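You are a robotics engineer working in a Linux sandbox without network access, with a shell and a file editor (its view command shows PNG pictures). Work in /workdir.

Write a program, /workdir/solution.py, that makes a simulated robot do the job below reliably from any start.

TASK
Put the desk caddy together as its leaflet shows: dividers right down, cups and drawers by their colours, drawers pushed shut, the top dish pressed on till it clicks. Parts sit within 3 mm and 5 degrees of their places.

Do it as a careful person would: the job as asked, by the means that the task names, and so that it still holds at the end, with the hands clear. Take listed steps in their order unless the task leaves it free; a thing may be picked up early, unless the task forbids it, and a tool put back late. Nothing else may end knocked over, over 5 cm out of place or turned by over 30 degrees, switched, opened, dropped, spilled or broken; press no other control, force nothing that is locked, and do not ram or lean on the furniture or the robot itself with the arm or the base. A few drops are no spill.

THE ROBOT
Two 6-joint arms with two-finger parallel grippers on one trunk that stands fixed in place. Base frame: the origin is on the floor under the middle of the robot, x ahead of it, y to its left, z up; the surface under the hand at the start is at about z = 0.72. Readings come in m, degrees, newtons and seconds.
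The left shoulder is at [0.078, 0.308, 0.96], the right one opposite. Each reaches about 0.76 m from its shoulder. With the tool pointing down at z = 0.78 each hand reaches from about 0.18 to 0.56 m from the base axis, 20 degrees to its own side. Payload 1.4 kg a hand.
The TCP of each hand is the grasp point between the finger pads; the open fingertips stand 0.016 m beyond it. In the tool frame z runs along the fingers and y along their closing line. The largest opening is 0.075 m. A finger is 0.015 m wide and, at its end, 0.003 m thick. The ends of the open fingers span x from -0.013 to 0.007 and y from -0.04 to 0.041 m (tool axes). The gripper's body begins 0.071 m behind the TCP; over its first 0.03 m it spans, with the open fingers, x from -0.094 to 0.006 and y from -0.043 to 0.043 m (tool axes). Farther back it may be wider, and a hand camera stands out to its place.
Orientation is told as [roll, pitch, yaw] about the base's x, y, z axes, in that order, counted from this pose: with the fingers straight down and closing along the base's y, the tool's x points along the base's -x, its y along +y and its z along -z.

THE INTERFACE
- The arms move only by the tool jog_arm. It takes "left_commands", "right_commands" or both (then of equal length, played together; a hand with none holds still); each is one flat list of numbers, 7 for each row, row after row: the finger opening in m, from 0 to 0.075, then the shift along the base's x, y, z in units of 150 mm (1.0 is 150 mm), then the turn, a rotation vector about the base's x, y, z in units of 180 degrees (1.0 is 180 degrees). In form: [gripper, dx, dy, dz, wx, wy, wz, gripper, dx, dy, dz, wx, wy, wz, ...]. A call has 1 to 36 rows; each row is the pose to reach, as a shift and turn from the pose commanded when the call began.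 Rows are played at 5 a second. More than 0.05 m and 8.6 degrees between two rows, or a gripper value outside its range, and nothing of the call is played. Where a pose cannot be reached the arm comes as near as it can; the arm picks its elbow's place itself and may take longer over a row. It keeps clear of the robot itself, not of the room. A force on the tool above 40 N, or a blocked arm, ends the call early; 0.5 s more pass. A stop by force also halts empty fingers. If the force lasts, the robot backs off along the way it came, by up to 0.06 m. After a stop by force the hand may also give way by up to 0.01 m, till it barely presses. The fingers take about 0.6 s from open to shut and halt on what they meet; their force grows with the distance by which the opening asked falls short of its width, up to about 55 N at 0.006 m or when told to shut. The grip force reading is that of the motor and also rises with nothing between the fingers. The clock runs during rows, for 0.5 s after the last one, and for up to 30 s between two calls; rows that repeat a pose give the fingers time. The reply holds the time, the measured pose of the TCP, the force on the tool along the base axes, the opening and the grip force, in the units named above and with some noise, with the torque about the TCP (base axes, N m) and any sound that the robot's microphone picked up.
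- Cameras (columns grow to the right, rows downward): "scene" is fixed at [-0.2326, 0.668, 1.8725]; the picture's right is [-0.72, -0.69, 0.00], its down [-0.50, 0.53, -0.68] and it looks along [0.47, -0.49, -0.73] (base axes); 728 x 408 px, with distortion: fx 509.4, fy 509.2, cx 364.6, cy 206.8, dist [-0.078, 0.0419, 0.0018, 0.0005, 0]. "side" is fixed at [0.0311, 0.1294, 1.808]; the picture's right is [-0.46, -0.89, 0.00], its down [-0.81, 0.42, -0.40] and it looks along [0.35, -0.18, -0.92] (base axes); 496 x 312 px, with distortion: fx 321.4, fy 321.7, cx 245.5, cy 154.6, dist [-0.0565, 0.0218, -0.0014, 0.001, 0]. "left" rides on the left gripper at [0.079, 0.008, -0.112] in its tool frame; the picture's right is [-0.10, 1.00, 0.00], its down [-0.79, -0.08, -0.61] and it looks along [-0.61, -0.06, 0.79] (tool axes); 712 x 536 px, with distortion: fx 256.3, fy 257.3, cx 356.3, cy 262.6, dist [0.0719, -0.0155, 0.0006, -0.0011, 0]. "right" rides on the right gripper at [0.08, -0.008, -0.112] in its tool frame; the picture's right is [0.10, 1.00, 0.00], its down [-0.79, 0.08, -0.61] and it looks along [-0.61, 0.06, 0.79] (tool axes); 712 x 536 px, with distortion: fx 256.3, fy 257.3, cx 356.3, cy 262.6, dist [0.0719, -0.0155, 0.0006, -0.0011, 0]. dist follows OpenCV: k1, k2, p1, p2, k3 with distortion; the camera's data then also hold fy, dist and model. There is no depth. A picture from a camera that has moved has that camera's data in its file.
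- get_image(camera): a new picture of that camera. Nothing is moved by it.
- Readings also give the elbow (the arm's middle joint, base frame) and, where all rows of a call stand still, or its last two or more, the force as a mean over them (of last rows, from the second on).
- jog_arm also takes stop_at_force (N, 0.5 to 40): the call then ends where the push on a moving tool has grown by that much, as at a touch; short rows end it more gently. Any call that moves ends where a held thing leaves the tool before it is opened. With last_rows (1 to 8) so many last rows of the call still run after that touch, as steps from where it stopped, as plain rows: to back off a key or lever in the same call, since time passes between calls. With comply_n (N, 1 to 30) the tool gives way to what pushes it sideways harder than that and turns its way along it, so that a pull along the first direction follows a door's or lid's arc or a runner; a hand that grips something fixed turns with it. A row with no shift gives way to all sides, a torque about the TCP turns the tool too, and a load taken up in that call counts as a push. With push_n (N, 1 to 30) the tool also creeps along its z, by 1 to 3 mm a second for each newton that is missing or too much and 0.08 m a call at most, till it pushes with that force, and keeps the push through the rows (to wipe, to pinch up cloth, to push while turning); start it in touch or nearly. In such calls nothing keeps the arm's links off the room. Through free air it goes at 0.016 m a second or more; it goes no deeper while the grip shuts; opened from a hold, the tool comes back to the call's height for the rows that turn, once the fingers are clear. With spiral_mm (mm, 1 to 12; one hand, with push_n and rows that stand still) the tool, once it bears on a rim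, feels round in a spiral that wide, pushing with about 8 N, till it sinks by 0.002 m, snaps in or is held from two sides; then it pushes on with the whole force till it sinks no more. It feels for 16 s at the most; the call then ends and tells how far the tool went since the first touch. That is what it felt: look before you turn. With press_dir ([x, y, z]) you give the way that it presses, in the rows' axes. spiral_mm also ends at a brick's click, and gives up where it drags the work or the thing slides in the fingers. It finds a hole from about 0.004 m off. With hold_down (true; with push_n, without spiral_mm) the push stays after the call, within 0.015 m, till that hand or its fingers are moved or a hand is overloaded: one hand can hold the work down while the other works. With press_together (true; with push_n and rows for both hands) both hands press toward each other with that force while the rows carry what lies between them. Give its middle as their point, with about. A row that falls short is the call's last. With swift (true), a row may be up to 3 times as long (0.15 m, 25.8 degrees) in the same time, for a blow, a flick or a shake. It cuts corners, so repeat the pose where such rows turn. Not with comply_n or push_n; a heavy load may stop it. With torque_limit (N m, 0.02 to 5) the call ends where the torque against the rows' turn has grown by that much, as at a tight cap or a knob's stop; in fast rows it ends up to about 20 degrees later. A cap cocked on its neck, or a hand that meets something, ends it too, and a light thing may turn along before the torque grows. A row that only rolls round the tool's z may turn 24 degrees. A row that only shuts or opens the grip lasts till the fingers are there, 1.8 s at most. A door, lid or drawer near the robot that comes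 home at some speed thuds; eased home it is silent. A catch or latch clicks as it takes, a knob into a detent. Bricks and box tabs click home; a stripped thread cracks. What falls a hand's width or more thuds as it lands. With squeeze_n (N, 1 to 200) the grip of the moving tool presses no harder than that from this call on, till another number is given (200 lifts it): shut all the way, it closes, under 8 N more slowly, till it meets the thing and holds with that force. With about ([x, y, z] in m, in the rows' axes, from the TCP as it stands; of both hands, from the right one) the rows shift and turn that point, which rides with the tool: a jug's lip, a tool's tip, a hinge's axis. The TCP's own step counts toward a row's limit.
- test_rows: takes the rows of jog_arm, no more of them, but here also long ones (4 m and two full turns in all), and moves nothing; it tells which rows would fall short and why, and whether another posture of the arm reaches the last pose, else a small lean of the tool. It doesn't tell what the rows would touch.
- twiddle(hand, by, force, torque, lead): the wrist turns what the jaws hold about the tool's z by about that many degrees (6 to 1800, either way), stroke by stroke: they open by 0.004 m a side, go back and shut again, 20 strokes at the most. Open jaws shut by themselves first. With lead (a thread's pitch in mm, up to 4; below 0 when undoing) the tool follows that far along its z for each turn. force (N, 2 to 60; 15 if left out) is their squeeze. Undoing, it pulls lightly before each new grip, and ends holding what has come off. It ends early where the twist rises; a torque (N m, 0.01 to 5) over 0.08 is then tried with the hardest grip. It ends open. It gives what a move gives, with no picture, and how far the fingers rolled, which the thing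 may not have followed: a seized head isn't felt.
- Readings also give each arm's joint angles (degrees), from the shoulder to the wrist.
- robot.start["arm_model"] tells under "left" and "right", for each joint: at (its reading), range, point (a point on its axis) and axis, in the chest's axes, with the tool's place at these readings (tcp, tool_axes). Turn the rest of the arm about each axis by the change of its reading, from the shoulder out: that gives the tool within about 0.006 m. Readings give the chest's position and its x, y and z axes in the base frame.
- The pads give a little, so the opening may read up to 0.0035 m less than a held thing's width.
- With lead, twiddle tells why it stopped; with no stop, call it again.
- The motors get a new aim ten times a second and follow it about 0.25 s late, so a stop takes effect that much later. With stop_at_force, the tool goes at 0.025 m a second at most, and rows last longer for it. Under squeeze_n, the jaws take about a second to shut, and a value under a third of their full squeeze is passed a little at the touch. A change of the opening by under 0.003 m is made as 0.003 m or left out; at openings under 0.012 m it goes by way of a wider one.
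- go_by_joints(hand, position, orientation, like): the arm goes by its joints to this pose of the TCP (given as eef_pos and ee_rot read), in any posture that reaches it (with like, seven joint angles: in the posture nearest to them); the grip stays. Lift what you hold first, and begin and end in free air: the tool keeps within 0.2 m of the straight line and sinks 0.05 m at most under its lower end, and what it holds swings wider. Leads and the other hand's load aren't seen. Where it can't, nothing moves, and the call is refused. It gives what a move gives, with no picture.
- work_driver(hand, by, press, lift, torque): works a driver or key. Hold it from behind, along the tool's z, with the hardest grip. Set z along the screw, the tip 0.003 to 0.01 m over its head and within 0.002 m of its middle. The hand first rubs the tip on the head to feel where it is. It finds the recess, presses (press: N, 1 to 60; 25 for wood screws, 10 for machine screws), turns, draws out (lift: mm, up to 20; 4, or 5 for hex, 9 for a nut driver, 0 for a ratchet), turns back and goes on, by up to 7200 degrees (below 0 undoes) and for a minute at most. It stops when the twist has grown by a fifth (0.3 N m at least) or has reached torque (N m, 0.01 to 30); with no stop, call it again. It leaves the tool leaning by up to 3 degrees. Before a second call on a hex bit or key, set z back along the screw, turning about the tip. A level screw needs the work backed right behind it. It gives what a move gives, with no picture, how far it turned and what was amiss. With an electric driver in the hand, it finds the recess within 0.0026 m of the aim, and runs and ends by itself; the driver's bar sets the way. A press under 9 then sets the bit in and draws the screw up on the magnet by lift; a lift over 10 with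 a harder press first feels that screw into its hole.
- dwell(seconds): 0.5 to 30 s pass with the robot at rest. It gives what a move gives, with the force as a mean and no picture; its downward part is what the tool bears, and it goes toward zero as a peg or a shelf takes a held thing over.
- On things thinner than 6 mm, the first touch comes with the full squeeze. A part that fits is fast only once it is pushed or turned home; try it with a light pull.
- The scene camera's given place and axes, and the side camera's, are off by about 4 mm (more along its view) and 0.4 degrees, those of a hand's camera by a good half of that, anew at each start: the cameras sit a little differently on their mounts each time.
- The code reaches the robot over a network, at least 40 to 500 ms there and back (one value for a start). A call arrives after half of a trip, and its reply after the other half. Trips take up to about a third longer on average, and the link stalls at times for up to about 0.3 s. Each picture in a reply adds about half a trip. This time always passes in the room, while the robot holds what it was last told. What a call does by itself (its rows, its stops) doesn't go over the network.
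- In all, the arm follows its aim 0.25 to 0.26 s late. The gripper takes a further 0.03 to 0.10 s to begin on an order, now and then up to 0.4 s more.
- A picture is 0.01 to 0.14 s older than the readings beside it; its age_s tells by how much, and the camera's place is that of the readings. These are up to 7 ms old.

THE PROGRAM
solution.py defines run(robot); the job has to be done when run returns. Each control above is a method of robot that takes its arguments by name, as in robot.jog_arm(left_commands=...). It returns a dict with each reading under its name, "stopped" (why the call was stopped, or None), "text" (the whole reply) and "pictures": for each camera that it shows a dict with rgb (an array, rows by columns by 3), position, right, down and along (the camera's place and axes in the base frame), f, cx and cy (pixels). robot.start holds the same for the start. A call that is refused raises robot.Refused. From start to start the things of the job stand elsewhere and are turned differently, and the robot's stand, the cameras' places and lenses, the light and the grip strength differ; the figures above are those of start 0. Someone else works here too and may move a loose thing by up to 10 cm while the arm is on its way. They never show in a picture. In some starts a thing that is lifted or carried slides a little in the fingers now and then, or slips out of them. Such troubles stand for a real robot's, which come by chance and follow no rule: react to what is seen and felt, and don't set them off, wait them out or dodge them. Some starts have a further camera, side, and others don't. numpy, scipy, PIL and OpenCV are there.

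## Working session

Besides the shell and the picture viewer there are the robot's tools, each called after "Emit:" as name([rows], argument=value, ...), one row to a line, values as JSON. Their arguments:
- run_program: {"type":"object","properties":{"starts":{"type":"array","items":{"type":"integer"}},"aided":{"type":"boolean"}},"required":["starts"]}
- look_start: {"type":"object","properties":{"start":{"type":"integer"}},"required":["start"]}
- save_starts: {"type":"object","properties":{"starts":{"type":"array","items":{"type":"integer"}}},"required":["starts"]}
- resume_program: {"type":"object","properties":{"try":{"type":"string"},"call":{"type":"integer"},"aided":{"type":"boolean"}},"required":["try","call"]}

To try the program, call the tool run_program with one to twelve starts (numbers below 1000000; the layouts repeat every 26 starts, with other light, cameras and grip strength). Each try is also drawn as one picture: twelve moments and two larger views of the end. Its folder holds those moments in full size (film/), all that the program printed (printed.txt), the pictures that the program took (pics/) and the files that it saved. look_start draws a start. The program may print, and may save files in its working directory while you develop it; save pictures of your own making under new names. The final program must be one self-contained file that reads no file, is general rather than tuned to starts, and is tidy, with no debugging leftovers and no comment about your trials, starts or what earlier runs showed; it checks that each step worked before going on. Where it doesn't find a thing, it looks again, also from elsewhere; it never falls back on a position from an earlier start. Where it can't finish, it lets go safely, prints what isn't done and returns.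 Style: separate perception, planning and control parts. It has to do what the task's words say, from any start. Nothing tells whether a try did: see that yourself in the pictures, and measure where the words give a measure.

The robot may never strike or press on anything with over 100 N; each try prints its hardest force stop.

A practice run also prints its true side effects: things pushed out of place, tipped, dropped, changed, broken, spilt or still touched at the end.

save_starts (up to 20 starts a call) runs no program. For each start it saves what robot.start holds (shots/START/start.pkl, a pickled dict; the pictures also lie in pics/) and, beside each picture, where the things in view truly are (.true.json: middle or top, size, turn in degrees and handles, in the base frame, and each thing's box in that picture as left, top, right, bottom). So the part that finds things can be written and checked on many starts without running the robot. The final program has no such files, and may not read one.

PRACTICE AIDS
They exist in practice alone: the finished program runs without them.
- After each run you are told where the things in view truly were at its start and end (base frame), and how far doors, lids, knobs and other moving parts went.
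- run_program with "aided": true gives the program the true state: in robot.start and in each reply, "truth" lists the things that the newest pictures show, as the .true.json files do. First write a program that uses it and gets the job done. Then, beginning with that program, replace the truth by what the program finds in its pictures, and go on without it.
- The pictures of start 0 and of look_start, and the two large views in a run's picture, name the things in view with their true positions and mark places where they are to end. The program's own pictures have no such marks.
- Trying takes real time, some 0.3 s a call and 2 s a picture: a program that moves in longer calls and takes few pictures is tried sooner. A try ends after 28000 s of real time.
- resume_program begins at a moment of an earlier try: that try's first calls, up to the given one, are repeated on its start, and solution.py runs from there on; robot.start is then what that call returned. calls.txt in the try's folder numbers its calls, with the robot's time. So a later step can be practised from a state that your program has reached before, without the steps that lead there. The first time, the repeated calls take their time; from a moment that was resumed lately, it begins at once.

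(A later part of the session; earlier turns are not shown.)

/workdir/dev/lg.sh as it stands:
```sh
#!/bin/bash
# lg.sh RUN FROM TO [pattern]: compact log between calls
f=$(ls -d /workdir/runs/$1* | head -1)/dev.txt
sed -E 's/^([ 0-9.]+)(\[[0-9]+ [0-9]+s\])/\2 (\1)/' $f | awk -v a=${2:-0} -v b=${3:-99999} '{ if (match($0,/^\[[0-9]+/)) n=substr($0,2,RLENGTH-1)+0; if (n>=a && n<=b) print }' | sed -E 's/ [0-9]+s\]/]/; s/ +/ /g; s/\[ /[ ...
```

Emit:
run_program(starts=[50,51,52,53,54,55,56,57,58,59,60,61], aided=true)

```text
start 50: the program ran to its end; ended at 864 s after 531 calls; force stops 0; side effects: none; picture: runs/026_start50/film.png
truly, at the start (base frame, m): caddy body middle [0.567, -0.041, 0.77], turned -82.0 degrees; low long divider middle [0.565, -0.302, 0.751], turned -91.0 degrees; tall long divider middle [0.615, -0.303, 0.759], turned -91.0 degrees; sloped cross divider middle [0.474, -0.264, 0.762], turned -91.0 degrees; sloped cross divider middle [0.472, -0.334, 0.762], turned -91.0 degrees; blue pen cup middle [0.364, -0.252, 0.773], turned -91.0 degrees; pink clip cup middle [0.362, -0.342, 0.761], turned -91.0 degrees; red caddy drawer middle [0.375, 0.276, 0.737], turned -89.0 degrees; yellow caddy drawer middle [0.376, 0.19, 0.737], turned -89.0 degrees; green caddy drawer middle [0.53, 0.278, 0.737], turned -89.0 degrees; caddy top dish middle [0.534, 0.192, 0.735], turned -89.0 degrees; caddy drawers tray middle [0.452, 0.234, 0.725], turned -89.0 degrees; packet of large gloves middle [0.611, 0.442, 0.723], its own corners [[0.498, 0.349, 0.721], [0.613, 0.355, 0.72], [0.613, 0.53, 0.72], [0.499, 0.534, 0.726]], 75% lying open; caddy dividers tray middle [0.485, -0.3, 0.729], turned -91.0 degrees; loose stack of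 plastic gloves middle [0.584, -0.548, 0.723], its own corners [[0.527, -0.481, 0.722], [0.524, -0.614, 0.723], [0.664, -0.604, 0.723], [0.644, -0.473, 0.722]], 100% lying open
truly, at the end (base frame, m): caddy body middle [0.52, -0.049, 0.77], turned -93.0 degrees; low long divider middle [0.499, -0.078, 0.751], turned -93.0 degrees; tall long divider middle [0.537, -0.079, 0.759], turned -93.0 degrees; sloped cross divider middle [0.52, -0.049, 0.762], turned -93.0 degrees; sloped cross divider middle [0.517, -0.108, 0.762], turned -92.0 degrees; blue pen cup middle [0.556, -0.079, 0.773], turned -93.0 degrees; pink clip cup middle [0.48, -0.077, 0.761], turned -92.0 degrees; red caddy drawer middle [0.517, 0.041, 0.737], turned -92.0 degrees; yellow caddy drawer middle [0.517, 0.041, 0.767], turned -92.0 degrees; green caddy drawer middle [0.517, 0.041, 0.797], turned -92.0 degrees; caddy top dish middle [0.525, 0.04, 0.825], turned -93.0 degrees; caddy drawers tray middle [0.452, 0.234, 0.725], turned -89.0 degrees; caddy dividers tray middle [0.478, -0.3, 0.729], turned -92.0 degrees; packet of large gloves middle [0.611, 0.442, 0.723], its own corners [[0.498, 0.349, 0.721], [0.613, 0.355, 0.72], [0.613, 0.53, 0.72], [0.499, 0.534, 0.726]], 75% lying open; loose stack of plastic gloves middle [0.584, -0.548, 0.723], its own corners [[0.527, -0.481, 0.722], [0.524, -0.614, 0.723], [0.664, -0.604, 0.723], [0.644, -0.473, 0.722]], 100% lying open
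truly, parts that move: upper organiser drawer slides from 0 (shut) to 145 (open) mm: 0 at the start, 0 to 0 on the way, 0 at the end; lower organiser drawer slides from 0 (shut) to 145 (open) mm: 0 at the start, 0 to 0 on the way, 0 at the end
Not done: nothing

start 51: the program ran to its end; ended at 893 s after 578 calls; force stops 0; side effects: none; picture: runs/026_start51/film.png
truly, at the start (base frame, m): caddy body middle [0.493, -0.036, 0.77], turned -104.0 degrees; low long divider middle [0.571, -0.332, 0.751], turned -96.0 degrees; tall long divider middle [0.621, -0.337, 0.759], turned -96.0 degrees; sloped cross divider middle [0.484, -0.287, 0.762], turned -96.0 degrees; sloped cross divider middle [0.476, -0.356, 0.762], turned -96.0 degrees; blue pen cup middle [0.376, -0.264, 0.773], turned -96.0 degrees; pink clip cup middle [0.366, -0.354, 0.761], turned -96.0 degrees; red caddy drawer middle [0.375, 0.269, 0.737], turned -93.0 degrees; yellow caddy drawer middle [0.371, 0.183, 0.737], turned -93.0 degrees; green caddy drawer middle [0.53, 0.261, 0.737], turned -93.0 degrees; caddy top dish middle [0.528, 0.175, 0.735], turned -93.0 degrees; caddy drawers tray middle [0.449, 0.222, 0.725], turned -93.0 degrees; caddy dividers tray middle [0.492, -0.323, 0.729], turned -96.0 degrees; loose stack of plastic gloves middle [0.584, -0.548, 0.723], its own corners [[0.527, -0.481, 0.722], [0.524, -0.614, 0.723], [0.664, -0.604, 0.723], [0.644, -0.473, 0.722]], 100% lying open
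truly, at the end (base frame, m): caddy body middle [0.524, -0.039, 0.77], turned -92.0 degrees; low long divider middle [0.504, -0.067, 0.751], turned -92.0 degrees; tall long divider middle [0.542, -0.068, 0.759], turned -92.0 degrees; sloped cross divider middle [0.524, -0.038, 0.762], turned -91.0 degrees; sloped cross divider middle [0.522, -0.097, 0.762], turned -91.0 degrees; blue pen cup middle [0.562, -0.068, 0.773], turned -91.0 degrees; pink clip cup middle [0.484, -0.067, 0.761], turned -91.0 degrees; red caddy drawer middle [0.519, 0.051, 0.737], turned -91.0 degrees; yellow caddy drawer middle [0.519, 0.051, 0.767], turned -91.0 degrees; green caddy drawer middle [0.519, 0.051, 0.797], turned -91.0 degrees; caddy top dish middle [0.526, 0.051, 0.825], turned -91.0 degrees; caddy dividers tray middle [0.492, -0.323, 0.729], turned -96.0 degrees; caddy drawers tray middle [0.449, 0.222, 0.725], turned -93.0 degrees; packet of large gloves middle [0.611, 0.442, 0.723], its own corners [[0.498, 0.349, 0.721], [0.613, 0.355, 0.72], [0.613, 0.53, 0.72], [0.499, 0.534, 0.726]], 75% lying open; loose stack of plastic gloves middle [0.584, -0.548, 0.723], its own corners [[0.527, -0.481, 0.722], [0.524, -0.614, 0.723], [0.664, -0.604, 0.723], [0.644, -0.473, 0.722]], 100% lying open
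truly, parts that move: upper organiser drawer slides from 0 (shut) to 145 (open) mm: 0 at the start, 0 to 0 on the way, 0 at the end; lower organiser drawer slides from 0 (shut) to 145 (open) mm: 0 at the start, 0 to 0 on the way, 0 at the end
Not done: nothing

start 52: the program ran to its end; ended at 918 s after 529 calls; force stops 0; side effects: none; picture: runs/026_start52/film.png
truly, at the start (base frame, m): caddy body middle [0.562, -0.061, 0.77], turned -96.0 degrees; low long divider middle [0.542, -0.314, 0.751], turned -91.0 degrees; tall long divider middle [0.592, -0.315, 0.759], turned -91.0 degrees; sloped cross divider middle [0.451, -0.278, 0.762], turned -91.0 degrees; sloped cross divider middle [0.45, -0.348, 0.762], turned -91.0 degrees; blue pen cup middle [0.341, -0.266, 0.773], turned -91.0 degrees; pink clip cup middle [0.339, -0.356, 0.761], turned -91.0 degrees; red caddy drawer middle [0.364, 0.278, 0.737], turned -93.0 degrees; yellow caddy drawer middle [0.36, 0.192, 0.737], turned -93.0 degrees; green caddy drawer middle [0.519, 0.27, 0.737], turned -93.0 degrees; caddy top dish middle [0.518, 0.184, 0.735], turned -93.0 degrees; caddy dividers tray middle [0.462, -0.313, 0.729], turned -91.0 degrees; caddy drawers tray middle [0.438, 0.231, 0.725], turned -93.0 degrees
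truly, at the end (base frame, m): caddy body middle [0.534, -0.067, 0.77], turned -90.0 degrees; low long divider middle [0.514, -0.096, 0.751], turned -90.0 degrees; tall long divider middle [0.552, -0.095, 0.759], turned -90.0 degrees; sloped cross divider middle [0.533, -0.066, 0.762], turned -89.0 degrees; sloped cross divider middle [0.533, -0.125, 0.762], turned -90.0 degrees; blue pen cup middle [0.572, -0.095, 0.773], turned -88.0 degrees; pink clip cup middle [0.494, -0.096, 0.761], turned -89.0 degrees; red caddy drawer middle [0.526, 0.023, 0.737], turned -90.0 degrees; yellow caddy drawer middle [0.527, 0.024, 0.767], turned -90.0 degrees; green caddy drawer middle [0.527, 0.023, 0.797], turned -90.0 degrees; caddy top dish middle [0.534, 0.023, 0.825], turned -91.0 degrees; caddy dividers tray middle [0.461, -0.312, 0.729], turned -91.0 degrees; caddy drawers tray middle [0.438, 0.231, 0.725], turned -93.0 degrees; packet of large gloves middle [0.611, 0.442, 0.723], its own corners [[0.498, 0.349, 0.721], [0.613, 0.355, 0.72], [0.613, 0.53, 0.72], [0.499, 0.534, 0.726]], 75% lying open; loose stack of plastic gloves middle [0.584, -0.548, 0.723], its own corners [[0.527, -0.481, 0.722], [0.524, -0.614, 0.723], [0.664, -0.604, 0.723], [0.644, -0.473, 0.722]], 100% lying open
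truly, parts that move: upper organiser drawer slides from 0 (shut) to 145 (open) mm: 0 at the start, 0 to 0 on the way, 0 at the end; lower organiser drawer slides from 0 (shut) to 145 (open) mm: 0 at the start, 0 to 0 on the way, 0 at the end
Not done: nothing

start 53: the program ran to its end; ended at 840 s after 476 calls; force stops 0; side effects: none; picture: runs/026_start53/film.png
truly, at the start (base frame, m): caddy body middle [0.514, -0.027, 0.77], turned -94.0 degrees; low long divider middle [0.573, -0.285, 0.751], turned -77.0 degrees; tall long divider middle [0.622, -0.274, 0.759], turned -77.0 degrees; sloped cross divider middle [0.475, -0.272, 0.762], turned -77.0 degrees; sloped cross divider middle [0.491, -0.34, 0.762], turned -77.0 degrees; blue pen cup middle [0.366, -0.286, 0.773], turned -77.0 degrees; pink clip cup middle [0.386, -0.374, 0.761], turned -77.0 degrees; red caddy drawer middle [0.384, 0.287, 0.737], turned -90.0 degrees; yellow caddy drawer middle [0.384, 0.201, 0.737], turned -90.0 degrees; green caddy drawer middle [0.539, 0.287, 0.737], turned -90.0 degrees; caddy top dish middle [0.542, 0.201, 0.735], turned -90.0 degrees; caddy drawers tray middle [0.46, 0.244, 0.725], turned -90.0 degrees; caddy dividers tray middle [0.495, -0.303, 0.729], turned -77.0 degrees; packet of large gloves middle [0.611, 0.442, 0.723], its own corners [[0.498, 0.349, 0.721], [0.613, 0.355, 0.72], [0.613, 0.53, 0.72], [0.499, 0.534, 0.726]], 75% lying open; loose stack of plastic gloves middle [0.584, -0.548, 0.723], its own corners [[0.527, -0.481, 0.722], [0.524, -0.614, 0.723], [0.664, -0.604, 0.723], [0.644, -0.473, 0.722]], 100% lying open
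truly, at the end (base frame, m): caddy body middle [0.596, -0.062, 0.77], turned -116.0 degrees; low long divider middle [0.566, -0.079, 0.751], turned -116.0 degrees; tall long divider middle [0.6, -0.096, 0.759], turned -116.0 degrees; sloped cross divider middle [0.596, -0.061, 0.762], turned -116.0 degrees; sloped cross divider middle [0.57, -0.115, 0.762], turned -117.0 degrees; blue pen cup middle [0.617, -0.107, 0.773], turned -117.0 degrees; pink clip cup middle [0.547, -0.071, 0.761], turned -116.0 degrees; red caddy drawer middle [0.374, 0.286, 0.733], turned -90.0 degrees; yellow caddy drawer middle [0.386, 0.076, 0.737], turned -74.0 degrees; green caddy drawer middle [0.508, 0.22, 0.737], turned -76.0 degrees; caddy top dish middle [0.531, 0.137, 0.735], turned -76.0 degrees; caddy dividers tray middle [0.496, -0.314, 0.729], turned -81.0 degrees; caddy drawers tray middle [0.441, 0.158, 0.725], turned -76.0 degrees; packet of large gloves middle [0.611, 0.442, 0.723], its own corners [[0.498, 0.349, 0.721], [0.613, 0.355, 0.72], [0.613, 0.53, 0.72], [0.499, 0.534, 0.726]], 75% lying open; loose stack of plastic gloves middle [0.584, -0.548, 0.723], its own corners [[0.527, -0.481, 0.722], [0.524, -0.614, 0.723], [0.664, -0.604, 0.723], [0.644, -0.473, 0.722]], 100% lying open
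truly, parts that move: upper organiser drawer slides from 0 (shut) to 145 (open) mm: 0 at the start, 0 to 0 on the way, 0 at the end; lower organiser drawer slides from 0 (shut) to 145 (open) mm: 0 at the start, 0 to 0 on the way, 0 at the end
Setback: the red drawer or the body was not seen.
Setback: the body was not found.
Setback: the body was not found.
Setback: the body was not found.
Setback: the left arm stopped: stopped in row 6 (left hand): the held thing left the tool; the commanded pose is now the measured one.
Setback: the red drawer or the body was not seen.
Not done: red drawer, yellow drawer, green drawer, top dish

start 54: the program ran to its end; ended at 1098 s after 538 calls; force stops 0; side effects: none; picture: runs/026_start54/film.png
truly, at the start (base frame, m): caddy body middle [0.502, -0.039, 0.77], turned -95.0 degrees; low long divider middle [0.557, -0.303, 0.751], turned -79.0 degrees; tall long divider middle [0.606, -0.294, 0.759], turned -79.0 degrees; sloped cross divider middle [0.46, -0.286, 0.762], turned -79.0 degrees; sloped cross divider middle [0.473, -0.355, 0.762], turned -79.0 degrees; blue pen cup middle [0.35, -0.297, 0.773], turned -79.0 degrees; pink clip cup middle [0.367, -0.385, 0.761], turned -79.0 degrees; red caddy drawer middle [0.414, 0.263, 0.737], turned -85.0 degrees; yellow caddy drawer middle [0.421, 0.177, 0.737], turned -85.0 degrees; green caddy drawer middle [0.568, 0.276, 0.737], turned -85.0 degrees; caddy top dish middle [0.578, 0.19, 0.735], turned -85.0 degrees; caddy drawers tray middle [0.493, 0.226, 0.725], turned -85.0 degrees; packet of large gloves middle [0.611, 0.442, 0.723], its own corners [[0.498, 0.349, 0.721], [0.613, 0.355, 0.72], [0.613, 0.53, 0.72], [0.499, 0.534,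 0.726]], 75% lying open; caddy dividers tray middle [0.478, -0.318, 0.729], turned -79.0 degrees
truly, at the end (base frame, m): caddy body middle [0.515, -0.051, 0.77], turned -93.0 degrees; low long divider middle [0.494, -0.079, 0.751], turned -93.0 degrees; tall long divider middle [0.532, -0.081, 0.759], turned -93.0 degrees; sloped cross divider middle [0.514, -0.051, 0.762], turned -92.0 degrees; sloped cross divider middle [0.511, -0.11, 0.762], turned -93.0 degrees; blue pen cup middle [0.552, -0.081, 0.773], turned -92.0 degrees; pink clip cup middle [0.476, -0.079, 0.761], turned -93.0 degrees; red caddy drawer middle [0.512, 0.039, 0.737], turned -92.0 degrees; yellow caddy drawer middle [0.512, 0.039, 0.767], turned -93.0 degrees; green caddy drawer middle [0.512, 0.038, 0.797], turned -93.0 degrees; caddy top dish middle [0.519, 0.038, 0.825], turned -93.0 degrees; caddy dividers tray middle [0.472, -0.318, 0.729], turned -79.0 degrees; caddy drawers tray middle [0.493, 0.226, 0.725], turned -85.0 degrees; packet of large gloves middle [0.611, 0.442, 0.723], its own corners [[0.498, 0.349, 0.721], [0.613, 0.355, 0.72], [0.613, 0.53, 0.72], [0.499, 0.534, 0.726]], 75% lying open; loose stack of plastic gloves middle [0.584, -0.548, 0.723], its own corners [[0.527, -0.481, 0.722], [0.524, -0.614, 0.723], [0.664, -0.604, 0.723], [0.644, -0.473, 0.722]], 100% lying open
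truly, parts that move: upper organiser drawer slides from 0 (shut) to 145 (open) mm: 0 at the start, 0 to 0 on the way, 0 at the end; lower organiser drawer slides from 0 (shut) to 145 (open) mm: 0 at the start, 0 to 0 on the way, 0 at the end
Not done: nothing

start 55: the program ran to its end; ended at 1081 s after 553 calls; force stops 0; side effects: none; picture: runs/026_start55/film.png
truly, at the start (base frame, m): caddy body middle [0.526, -0.026, 0.77], turned -86.0 degrees; low long divider middle [0.564, -0.295, 0.751], turned -96.0 degrees; tall long divider middle [0.614, -0.3, 0.759], turned -96.0 degrees; sloped cross divider middle [0.476, -0.25, 0.762], turned -96.0 degrees; sloped cross divider middle [0.469, -0.32, 0.762], turned -96.0 degrees; blue pen cup middle [0.368, -0.229, 0.773], turned -96.0 degrees; pink clip cup middle [0.358, -0.319, 0.761], turned -96.0 degrees; red caddy drawer middle [0.374, 0.269, 0.737], turned -92.0 degrees; yellow caddy drawer middle [0.371, 0.183, 0.737], turned -92.0 degrees; green caddy drawer middle [0.529, 0.262, 0.737], turned -92.0 degrees; caddy top dish middle [0.528, 0.176, 0.735], turned -92.0 degrees; caddy drawers tray middle [0.448, 0.223, 0.725], turned -92.0 degrees; packet of large gloves middle [0.611, 0.442, 0.723], its own corners [[0.498, 0.349, 0.721], [0.613, 0.355, 0.72], [0.613, 0.53, 0.72], [0.499, 0.534, 0.726]], 75% lying open; caddy dividers tray middle [0.484, -0.286, 0.729], turned -96.0 degrees; loose stack of plastic gloves middle [0.584, -0.548, 0.723], its own corners [[0.527, -0.481, 0.722], [0.524, -0.614, 0.723], [0.664, -0.604, 0.723], [0.644, -0.473, 0.722]], 100% lying open
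truly, at the end (base frame, m): caddy body middle [0.53, -0.03, 0.77], turned -91.0 degrees; low long divider middle [0.511, -0.058, 0.751], turned -91.0 degrees; tall long divider middle [0.549, -0.059, 0.759], turned -91.0 degrees; sloped cross divider middle [0.53, -0.029, 0.762], turned -90.0 degrees; sloped cross divider middle [0.529, -0.088, 0.762], turned -90.0 degrees; blue pen cup middle [0.567, -0.059, 0.773], turned -91.0 degrees; pink clip cup middle [0.491, -0.059, 0.761], turned -90.0 degrees; red caddy drawer middle [0.524, 0.06, 0.737], turned -91.0 degrees; yellow caddy drawer middle [0.524, 0.06, 0.767], turned -91.0 degrees; green caddy drawer middle [0.524, 0.06, 0.797], turned -91.0 degrees; caddy top dish middle [0.532, 0.06, 0.825], turned -90.0 degrees; caddy drawers tray middle [0.448, 0.223, 0.725], turned -92.0 degrees; caddy dividers tray middle [0.483, -0.286, 0.729], turned -96.0 degrees; packet of large gloves middle [0.611, 0.442, 0.723], its own corners [[0.498, 0.349, 0.721], [0.613, 0.355, 0.72], [0.613, 0.53, 0.72], [0.499, 0.534, 0.726]], 75% lying open; loose stack of plastic gloves middle [0.584, -0.548, 0.723], its own corners [[0.527, -0.481, 0.722], [0.524, -0.614, 0.723], [0.664, -0.604, 0.723], [0.644, -0.473, 0.722]], 100% lying open
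truly, parts that move: upper organiser drawer slides from 0 (shut) to 145 (open) mm: 0 at the start, 0 to 0 on the way, 0 at the end; lower organiser drawer slides from 0 (shut) to 145 (open) mm: 0 at the start, 0 to 0 on the way, 0 at the end
Setback: the top dish is not where it was.
Not done: nothing

start 56: the program ran to its end; ended at 929 s after 607 calls; force stops 0; side effects: none; picture: runs/026_start56/film.png
truly, at the start (base frame, m): caddy body middle [0.558, -0.029, 0.77], turned -82.0 degrees; low long divider middle [0.565, -0.286, 0.751], turned -83.0 degrees; tall long divider middle [0.615, -0.28, 0.759], turned -83.0 degrees; sloped cross divider middle [0.47, -0.262, 0.762], turned -83.0 degrees; sloped cross divider middle [0.478, -0.332, 0.762], turned -83.0 degrees; blue pen cup middle [0.36, -0.265, 0.773], turned -83.0 degrees; pink clip cup middle [0.37, -0.355, 0.761], turned -83.0 degrees; red caddy drawer middle [0.418, 0.281, 0.737], turned -94.0 degrees; yellow caddy drawer middle [0.412, 0.195, 0.737], turned -94.0 degrees; green caddy drawer middle [0.573, 0.269, 0.737], turned -94.0 degrees; caddy top dish middle [0.569, 0.183, 0.735], turned -94.0 degrees; caddy drawers tray middle [0.491, 0.232, 0.725], turned -94.0 degrees; caddy dividers tray middle [0.486, -0.295, 0.729], turned -83.0 degrees; packet of large gloves middle [0.611, 0.442, 0.723], its own corners [[0.498, 0.349, 0.721], [0.613, 0.355, 0.72], [0.613, 0.53, 0.72], [0.499, 0.534, 0.726]], 75% lying open; loose stack of plastic gloves middle [0.584, -0.548, 0.723], its own corners [[0.527, -0.481, 0.722], [0.524, -0.614, 0.723], [0.664, -0.604, 0.723], [0.644, -0.473, 0.722]], 100% lying open
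truly, at the end (base frame, m): caddy body middle [0.541, -0.026, 0.77], turned -88.0 degrees; low long divider middle [0.523, -0.055, 0.751], turned -88.0 degrees; tall long divider middle [0.561, -0.055, 0.759], turned -88.0 degrees; sloped cross divider middle [0.541, -0.026, 0.762], turned -89.0 degrees; sloped cross divider middle [0.543, -0.085, 0.762], turned -89.0 degrees; blue pen cup middle [0.581, -0.056, 0.773], turned -89.0 degrees; pink clip cup middle [0.503, -0.057, 0.761], turned -88.0 degrees; red caddy drawer middle [0.531, 0.063, 0.737], turned -88.0 degrees; yellow caddy drawer middle [0.531, 0.063, 0.767], turned -88.0 degrees; green caddy drawer middle [0.531, 0.063, 0.797], turned -88.0 degrees; caddy top dish middle [0.538, 0.064, 0.825], turned -88.0 degrees; caddy dividers tray middle [0.484, -0.296, 0.729], turned -83.0 degrees; caddy drawers tray middle [0.491, 0.232, 0.725], turned -94.0 degrees; packet of large gloves middle [0.611, 0.442, 0.723], its own corners [[0.498, 0.349, 0.721], [0.613, 0.355, 0.72], [0.613, 0.53, 0.72], [0.499, 0.534, 0.726]], 75% lying open; loose stack of plastic gloves middle [0.584, -0.548, 0.723], its own corners [[0.527, -0.481, 0.722], [0.524, -0.614, 0.723], [0.664, -0.604, 0.723], [0.644, -0.473, 0.722]], 100% lying open
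truly, parts that move: upper organiser drawer slides from 0 (shut) to 145 (open) mm: 0 at the start, 0 to 0 on the way, 0 at the end; lower organiser drawer slides from 0 (shut) to 145 (open) mm: 0 at the start, 0 to 0 on the way, 0 at the end
Not done: nothing

start 57: the program ran to its end; ended at 907 s after 564 calls; force stops 0; side effects: none; picture: runs/026_start57/film.png
truly, at the start (base frame, m): caddy body middle [0.513, -0.043, 0.77], turned -96.0 degrees; low long divider middle [0.584, -0.296, 0.751], turned -87.0 degrees; tall long divider middle [0.634, -0.293, 0.759], turned -87.0 degrees; sloped cross divider middle [0.49, -0.267, 0.762], turned -87.0 degrees; sloped cross divider middle [0.494, -0.336, 0.762], turned -87.0 degrees; blue pen cup middle [0.38, -0.263, 0.773], turned -87.0 degrees; pink clip cup middle [0.385, -0.353, 0.761], turned -87.0 degrees; red caddy drawer middle [0.394, 0.261, 0.737], turned -92.0 degrees; yellow caddy drawer middle [0.392, 0.175, 0.737], turned -92.0 degrees; green caddy drawer middle [0.549, 0.256, 0.737], turned -92.0 degrees; caddy top dish middle [0.55, 0.17, 0.735], turned -92.0 degrees; caddy dividers tray middle [0.504, -0.301, 0.729], turned -87.0 degrees; caddy drawers tray middle [0.469, 0.215, 0.725], turned -92.0 degrees
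truly, at the end (base frame, m): caddy body middle [0.528, -0.046, 0.77], turned -92.0 degrees; low long divider middle [0.508, -0.075, 0.751], turned -92.0 degrees; tall long divider middle [0.546, -0.076, 0.759], turned -92.0 degrees; sloped cross divider middle [0.528, -0.046, 0.762], turned -91.0 degrees; sloped cross divider middle [0.526, -0.104, 0.762], turned -91.0 degrees; blue pen cup middle [0.565, -0.077, 0.773], turned -92.0 degrees; pink clip cup middle [0.488, -0.075, 0.761], turned -91.0 degrees; red caddy drawer middle [0.523, 0.044, 0.737], turned -91.0 degrees; yellow caddy drawer middle [0.523, 0.044, 0.767], turned -91.0 degrees; green caddy drawer middle [0.523, 0.044, 0.797], turned -92.0 degrees; caddy top dish middle [0.531, 0.044, 0.825], turned -92.0 degrees; caddy drawers tray middle [0.469, 0.215, 0.725], turned -92.0 degrees; caddy dividers tray middle [0.499, -0.301, 0.729], turned -87.0 degrees; packet of large gloves middle [0.611, 0.442, 0.723], its own corners [[0.498, 0.349, 0.721], [0.613, 0.355, 0.72], [0.613, 0.53, 0.72], [0.499, 0.534, 0.726]], 75% lying open; loose stack of plastic gloves middle [0.584, -0.548, 0.723], its own corners [[0.527, -0.481, 0.722], [0.524, -0.614, 0.723], [0.664, -0.604, 0.723], [0.644, -0.473, 0.722]], 100% lying open
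truly, parts that move: upper organiser drawer slides from 0 (shut) to 145 (open) mm: 0 at the start, 0 to 0 on the way, 0 at the end; lower organiser drawer slides from 0 (shut) to 145 (open) mm: 0 at the start, 0 to 0 on the way, 0 at the end
Setback: the fingers met something near the low long divider.
Not done: nothing

start 58: the program ran to its end; ended at 904 s after 567 calls; force stops 0; side effects: none; picture: runs/026_start58/film.png
truly, at the start (base frame, m): caddy body middle [0.463, -0.095, 0.77], turned -124.0 degrees; low long divider middle [0.564, -0.363, 0.751], turned -87.0 degrees; tall long divider middle [0.614, -0.361, 0.759], turned -87.0 degrees; sloped cross divider middle [0.471, -0.333, 0.762], turned -87.0 degrees; sloped cross divider middle [0.474, -0.403, 0.762], turned -87.0 degrees; blue pen cup middle [0.36, -0.328, 0.773], turned -87.0 degrees; pink clip cup middle [0.365, -0.418, 0.761], turned -87.0 degrees; red caddy drawer middle [0.406, 0.218, 0.737], turned -85.0 degrees; yellow caddy drawer middle [0.413, 0.132, 0.737], turned -85.0 degrees; green caddy drawer middle [0.56, 0.231, 0.737], turned -85.0 degrees; caddy top dish middle [0.571, 0.146, 0.735], turned -85.0 degrees; caddy drawers tray middle [0.485, 0.182, 0.725], turned -85.0 degrees; packet of large gloves middle [0.611, 0.392, 0.723], its own corners [[0.497, 0.3, 0.721], [0.613, 0.305, 0.72], [0.613, 0.48, 0.72], [0.499, 0.484, 0.726]], 75% lying open; caddy dividers tray middle [0.484, -0.367, 0.729], turned -87.0 degrees
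truly, at the end (base frame, m): caddy body middle [0.515, -0.108, 0.77], turned -97.0 degrees; low long divider middle [0.492, -0.134, 0.751], turned -97.0 degrees; tall long divider middle [0.53, -0.138, 0.759], turned -97.0 degrees; sloped cross divider middle [0.514, -0.107, 0.762], turned -96.0 degrees; sloped cross divider middle [0.507, -0.165, 0.762], turned -96.0 degrees; blue pen cup middle [0.548, -0.141, 0.773], turned -97.0 degrees; pink clip cup middle [0.474, -0.131, 0.761], turned -97.0 degrees; red caddy drawer middle [0.519, -0.017, 0.737], turned -97.0 degrees; yellow caddy drawer middle [0.519, -0.017, 0.767], turned -97.0 degrees; green caddy drawer middle [0.519, -0.017, 0.797], turned -97.0 degrees; caddy top dish middle [0.526, -0.018, 0.825], turned -98.0 degrees; caddy drawers tray middle [0.485, 0.182, 0.725], turned -85.0 degrees; caddy dividers tray middle [0.478, -0.367, 0.729], turned -86.0 degrees; packet of large gloves middle [0.611, 0.392, 0.723], its own corners [[0.497, 0.3, 0.721], [0.613, 0.305, 0.72], [0.613, 0.48, 0.72], [0.499, 0.484, 0.726]], 75% lying open
truly, parts that move: upper organiser drawer slides from 0 (shut) to 145 (open) mm: 0 at the start, 0 to 0 on the way, 0 at the end; lower organiser drawer slides from 0 (shut) to 145 (open) mm: 0 at the start, 0 to 0 on the way, 0 at the end
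Not done: nothing

start 59: the program ran to its end; ended at 1031 s after 612 calls; force stops 0; side effects: none; picture: runs/026_start59/film.png
truly, at the start (base frame, m): caddy body middle [0.51, 0.021, 0.77], turned -93.0 degrees; low long divider middle [0.599, -0.241, 0.751], turned -81.0 degrees; tall long divider middle [0.648, -0.233, 0.759], turned -81.0 degrees; sloped cross divider middle [0.502, -0.221, 0.762], turned -81.0 degrees; sloped cross divider middle [0.513, -0.29, 0.762], turned -81.0 degrees; blue pen cup middle [0.392, -0.229, 0.773], turned -81.0 degrees; pink clip cup middle [0.406, -0.318, 0.761], turned -81.0 degrees; red caddy drawer middle [0.455, 0.323, 0.737], turned -95.0 degrees; yellow caddy drawer middle [0.448, 0.238, 0.737], turned -95.0 degrees; green caddy drawer middle [0.609, 0.31, 0.737], turned -95.0 degrees; caddy top dish middle [0.605, 0.224, 0.735], turned -95.0 degrees; caddy drawers tray middle [0.527, 0.274, 0.725], turned -95.0 degrees
truly, at the end (base frame, m): caddy body middle [0.517, 0.006, 0.77], turned -91.0 degrees; low long divider middle [0.497, -0.022, 0.751], turned -91.0 degrees; tall long divider middle [0.535, -0.023, 0.759], turned -91.0 degrees; sloped cross divider middle [0.517, 0.007, 0.762], turned -91.0 degrees; sloped cross divider middle [0.515, -0.052, 0.762], turned -91.0 degrees; blue pen cup middle [0.554, -0.024, 0.773], turned -91.0 degrees; pink clip cup middle [0.477, -0.021, 0.761], turned -90.0 degrees; red caddy drawer middle [0.511, 0.096, 0.737], turned -91.0 degrees; yellow caddy drawer middle [0.511, 0.097, 0.767], turned -91.0 degrees; green caddy drawer middle [0.512, 0.097, 0.797], turned -91.0 degrees; caddy top dish middle [0.519, 0.096, 0.825],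 turned -91.0 degrees; caddy dividers tray middle [0.506, -0.25, 0.729], turned -80.0 degrees; caddy drawers tray middle [0.527, 0.274, 0.725], turned -95.0 degrees; loose stack of plastic gloves middle [0.634, -0.498, 0.723], its own corners [[0.577, -0.431, 0.722], [0.574, -0.564, 0.723], [0.714, -0.554, 0.723], [0.694, -0.423, 0.722]], 100% lying open; packet of large gloves middle [0.661, 0.492, 0.723], its own corners [[0.548, 0.399, 0.721], [0.663, 0.405, 0.72], [0.663, 0.58, 0.72], [0.549, 0.584, 0.726]], 75% lying open
truly, parts that move: upper organiser drawer slides from 0 (shut) to 145 (open) mm: 0 at the start, 0 to 0 on the way, 0 at the end; lower organiser drawer slides from 0 (shut) to 145 (open) mm: 0 at the start, 0 to 0 on the way, 0 at the end
Setback: the green drawer is not where it was.
Not done: nothing

start 60: the program ran to its end; ended at 886 s after 531 calls; force stops 0; side effects: none; picture: runs/026_start60/film.png
truly, at the start (base frame, m): caddy body middle [0.535, -0.032, 0.77], turned -92.0 degrees; low long divider middle [0.579, -0.293, 0.751], turned -76.0 degrees; tall long divider middle [0.628, -0.281, 0.759], turned -76.0 degrees; sloped cross divider middle [0.482, -0.281, 0.762], turned -76.0 degrees; sloped cross divider middle [0.498, -0.349, 0.762], turned -76.0 degrees; blue pen cup middle [0.372, -0.297, 0.773], turned -76.0 degrees; pink clip cup middle [0.393, -0.384, 0.761], turned -76.0 degrees; red caddy drawer middle [0.424, 0.267, 0.737], turned -89.0 degrees; yellow caddy drawer middle [0.425, 0.181, 0.737], turned -89.0 degrees; green caddy drawer middle [0.579, 0.269, 0.737], turned -89.0 degrees; caddy top dish middle [0.583, 0.184, 0.735], turned -89.0 degrees; caddy drawers tray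 middle [0.501, 0.225, 0.725], turned -89.0 degrees; packet of large gloves middle [0.611, 0.442, 0.723], its own corners [[0.498, 0.349, 0.721], [0.613, 0.355, 0.72], [0.613, 0.53, 0.72], [0.499, 0.534, 0.726]], 75% lying open; caddy dividers tray middle [0.501, -0.312, 0.729], turned -76.0 degrees
truly, at the end (base frame, m): caddy body middle [0.536, -0.038, 0.77], turned -92.0 degrees; low long divider middle [0.516, -0.067, 0.751], turned -91.0 degrees; tall long divider middle [0.554, -0.068, 0.759], turned -91.0 degrees; sloped cross divider middle [0.536, -0.038, 0.762], turned -91.0 degrees; sloped cross divider middle [0.534, -0.097, 0.762], turned -91.0 degrees; blue pen cup middle [0.573, -0.069, 0.773], turned -92.0 degrees; pink clip cup middle [0.497, -0.067, 0.761], turned -91.0 degrees; red caddy drawer middle [0.531, 0.052, 0.737], turned -92.0 degrees; yellow caddy drawer middle [0.531, 0.052, 0.767], turned -91.0 degrees; green caddy drawer middle [0.531, 0.052, 0.797], turned -91.0 degrees; caddy top dish middle [0.538, 0.052, 0.825], turned -91.0 degrees; caddy dividers tray middle [0.496, -0.312, 0.729], turned -76.0 degrees; caddy drawers tray middle [0.501, 0.225, 0.725], turned -89.0 degrees; packet of large gloves middle [0.611, 0.442, 0.723], its own corners [[0.498, 0.349, 0.721], [0.613, 0.355, 0.72], [0.613, 0.53, 0.72], [0.499, 0.534, 0.726]], 75% lying open; loose stack of plastic gloves middle [0.584, -0.548, 0.723], its own corners [[0.527, -0.481, 0.722], [0.524, -0.614, 0.723], [0.664, -0.604, 0.723], [0.644, -0.473, 0.722]], 100% lying open
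truly, parts that move: upper organiser drawer slides from 0 (shut) to 145 (open) mm: 0 at the start, 0 to 0 on the way, 0 at the end; lower organiser drawer slides from 0 (shut) to 145 (open) mm: 0 at the start, 0 to 0 on the way, 0 at the end
Not done: nothing

start 61: the program ran to its end; ended at 843 s after 532 calls; force stops 0; side effects: none; picture: runs/026_start61/film.png
truly, at the start (base frame, m): caddy body middle [0.567, -0.035, 0.77], turned -94.0 degrees; low long divider middle [0.543, -0.334, 0.751], turned -98.0 degrees; tall long divider middle [0.593, -0.341, 0.759], turned -98.0 degrees; sloped cross divider middle [0.457, -0.287, 0.762], turned -98.0 degrees; sloped cross divider middle [0.447, -0.357, 0.762], turned -98.0 degrees; blue pen cup middle [0.349, -0.263, 0.773], turned -98.0 degrees; pink clip cup middle [0.337, -0.352, 0.761], turned -98.0 degrees; red caddy drawer middle [0.442, 0.259, 0.737], turned -87.0 degrees; yellow caddy drawer middle [0.447, 0.173, 0.737], turned -87.0 degrees; green caddy drawer middle [0.596, 0.268, 0.737], turned -87.0 degrees; caddy top dish middle [0.604, 0.182, 0.735], turned -87.0 degrees; caddy dividers tray middle [0.464, -0.324, 0.729], turned -98.0 degrees; caddy drawers tray middle [0.52, 0.221, 0.725], turned -87.0 degrees; packet of large gloves middle [0.611, 0.442, 0.723], its own corners [[0.498, 0.349, 0.721], [0.613, 0.355, 0.72], [0.613, 0.53, 0.72], [0.499, 0.534, 0.726]], 75% lying open; loose stack of plastic gloves middle [0.584, -0.548, 0.723], its own corners [[0.527, -0.481, 0.722], [0.524, -0.614, 0.723], [0.664, -0.604, 0.723], [0.644, -0.473, 0.722]], 100% lying open
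truly, at the end (base frame, m): caddy body middle [0.525, -0.044, 0.77], turned -91.0 degrees; low long divider middle [0.506, -0.072, 0.751], turned -91.0 degrees; tall long divider middle [0.544, -0.073, 0.759], turned -91.0 degrees; sloped cross divider middle [0.525, -0.043, 0.762], turned -91.0 degrees; sloped cross divider middle [0.524, -0.102, 0.762], turned -91.0 degrees; blue pen cup middle [0.563, -0.072, 0.773], turned -91.0 degrees; pink clip cup middle [0.486, -0.073, 0.761], turned -90.0 degrees; red caddy drawer middle [0.519, 0.046, 0.737], turned -91.0 degrees; yellow caddy drawer middle [0.519, 0.046, 0.767], turned -91.0 degrees; green caddy drawer middle [0.519, 0.046, 0.797], turned -91.0 degrees; caddy top dish middle [0.527, 0.046, 0.825], turned -91.0 degrees; caddy dividers tray middle [0.464, -0.323, 0.729], turned -98.0 degrees; caddy drawers tray middle [0.52, 0.221, 0.725], turned -87.0 degrees; packet of large gloves middle [0.611, 0.442, 0.723], its own corners [[0.498, 0.349, 0.721], [0.613, 0.355, 0.72], [0.613, 0.53, 0.72], [0.499, 0.534, 0.726]], 75% lying open; loose stack of plastic gloves middle [0.584, -0.548, 0.723], its own corners [[0.527, -0.481, 0.722], [0.524, -0.614, 0.723], [0.664, -0.604, 0.723], [0.644, -0.473, 0.722]], 100% lying open
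truly, parts that move: upper organiser drawer slides from 0 (shut) to 145 (open) mm: 0 at the start, 0 to 0 on the way, 0 at the end; lower organiser drawer slides from 0 (shut) to 145 (open) mm: 0 at the start, 0 to 0 on the way, 0 at the end
Not done: nothing
```

```bash
cd /workdir; W=200 dev/lg.sh 026_start53 290 999
```

```text
[290] discover body False [528.4 -27 720 0 0 -86.3]
[292] discover body False [528.4 -27 720 0 0 -86.3]
[294] discover body False [528.4 -27 720 0 0 -86.3]
[294] SETBACK the body was not found
[299] look body=0.17/381
[302] discover body False [528.4 -27 720 0 0 -86.3]
[304] discover body False [528.4 -27 720 0 0 -86.3]
[306] discover body False [528.4 -27 720 0 0 -86.3]
[308] discover body False [528.4 -27 720 0 0 -86.3]
[310] discover body False [528.4 -27 720 0 0 -86.3]
[310] SETBACK the body was not found
[315] look body=0.17/384
[318] discover body False [528.4 -27 720 0 0 -86.3]
[320] discover body False [528.4 -27 720 0 0 -86.3]
[322] discover body False [528.4 -27 720 0 0 -86.3]
[324] discover body True [527.8 -90.7 720 0 0 -85.6]
[324] body [527.8 -90.7 720 0 0 -85.6] 33.5 [533.2 -42.4 720 0 0 -90] 0.0
[332] look body=0.72/500
[334] look body=0.72/541
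[336] look body=0.70/566
[338] look body=0.71/592
[345] look body=0.77/397
[345] body [528.7 -65.3 720 0 0 -90.7] 8.0 [525.9 -43.3 720 0 0 -90] 0.0
[348] look body=0.74/533
[350] look body=0.69/561
[352] look body=0.68/647
[354] look body=0.68/644
[360] look body=0.73/545
[362] grasp red drawer lean 0 tilt 30.0 ease 24.5
[365] look drawers=0.08/351 red dra=0.72/163 moved [-0.5 -3.6 -0.6 -0.1 0.1 1.1]
[367] look drawers=0.08/430 red dra=0.73/153
[369] look drawers=0.06/408 red dra=0.74/129
[372] look drawers=0.08/340 red dra=0.70/161
[373] gripped 52.2 [-2.1 0.4 -0.6 0 0 -0]
[375] REPLY stopped in row 6 (left hand): the held thing left the tool; the commanded pose is now the measured one [] [-1.0, 0.4, 0.2] 16.5 [350.4 267.4 787.2]
[375] SETBACK the left arm stopped: stopped in row 6 (left hand): the held thing left the tool; the commanded pose is now the measured one
[383] look body=0.61/281
[386] look drawers=0.08/180
[387] discover drawers tray False [466.4 242.4 720 0 0 -89.8]
[388] seek red drawer True [377.2 284.7 724 0 0 -89.5]
[388] body [530.1 -63.9 720 0 0 -90.6] 7.2 [528.7 -42.9 720 0 0 -89.9] 0.0
[391] look body=0.73/527
[393] look body=0.69/569
[395] look body=0.69/639
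[397] look body=0.68/658
[403] look body=0.71/531
[403] body [530.1 -62.4 720 0 0 -90.6] 6.3 [529.6 -42.8 720 0 0 -89.6] 0.0
[406] look body=0.72/528
[408] look body=0.69/545
[410] look body=0.67/652
[412] look body=0.67/659
[418] look body=0.71/530
[420] grasp red drawer lean 0 tilt 30.0 ease 10.1
[423] look drawers=0.08/281 red dra=0.74/158 moved [1 -1.2 -0.6 -0.1 0.2 -0]
[425] look drawers=0.08/272 red dra=0.73/151
[427] look drawers=0.07/333 red dra=0.74/133
[429] look drawers=0.09/331 red dra=0.69/161
[431] gripped 52.5 [1.8 0.6 -0.1 0 0 -0]
[435] look body=0.70/487 red dra=0.55/216 moved [1.7 2.2 -0.9 -2.2 -0.3 0.6] body [2.4 -0.8 0.1] | [3.4 -134 26.2 -0.4 -0.9 0.3] true [1 -133 26.1] yaw 0
[438] look body=0.71/471 red dra=0.51/189 moved [0.1 -0.6 -1.9 -3.1 0.5 -0.5] | [9.6 -120.9 26.1 -0.1 -0.5 -0.9] true [8 -120 26.1] yaw -1
[446] ( 10.4 13.4 13.4 13.4 13.5 13.5) look body=0.73/477 red dra=0.55/183 moved [0.1 -2.1 -2.3 -4.4 0.3 -0.4] body [0.1 4.6 -1.9] | [14.1 -117.4 25.7 -0.5 -0.4 1.2] true [15.4 -118.1 25.1] yaw 2
[446] way [0 -119 7] [14.1 1.6 18.7 -0.5 -0.4 1.2]
[449] look body=0.74/488 red dra=0.65/175 moved [0.1 -1.7 -2.1 -4 -0.1 -0.2] body [-0.3 12.8 -4.6] | [24.9 -117.8 26.3 -0.1 -1.7 3.8] true [26.9 -119 26.1] yaw 4 tilt 1
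[449] way [0 -107 2] [24.9 -10.8 24.3 -0.1 -1.7 3.8]
[452] look body=0.75/496 red dra=0.64/179 body [0.8 0 -0.2] | [24.8 -126.1 27 0.4 -1.5 3.9] true [26.1 -127.2 27.1] yaw 4 tilt 1
[460] ( 20.9 23.8 24.0 22.6 22.0 21.3) look body=0.75/465 red dra=0.62/176 moved [0.1 -0.4 -1 -1.6 -0.1 -0.1] body [-2.2 5.2 -2] | [26.4 -116.7 28.8 2.3 -2.8 0.4] true [26.7 -117.9 28.1] yaw 1 tilt 3
[460] way [0 -119 7] [26.4 2.3 21.8 2.3 -2.8 0.4]
[463] look body=0.69/480 red dra=0.57/138 moved [-0.6 2.7 -1.1 -0.7 0 0.7] body [-4.6 11.7 -5.5] | [28.4 -105.8 28.7 3.6 -2.4 4.4] true [32.7 -120.3 30.1] yaw 7 tilt 4
[463] way [0 -107 2] [28.4 1.2 26.7 3.6 -2.4 4.4]
[466] look body=0.24/510 red dra=0.56/131 moved [0.1 -1.5 2.7 3.1 0.1 -0] body [-4.7 2.7 0.6] | [16.1 -82.3 28.3 8.8 -1.8 -1.1] true [40.5 -117.3 28.1] yaw 12 tilt 9
[466] SETBACK the red drawer or the body was not seen
[476] END cpu 98.1
```

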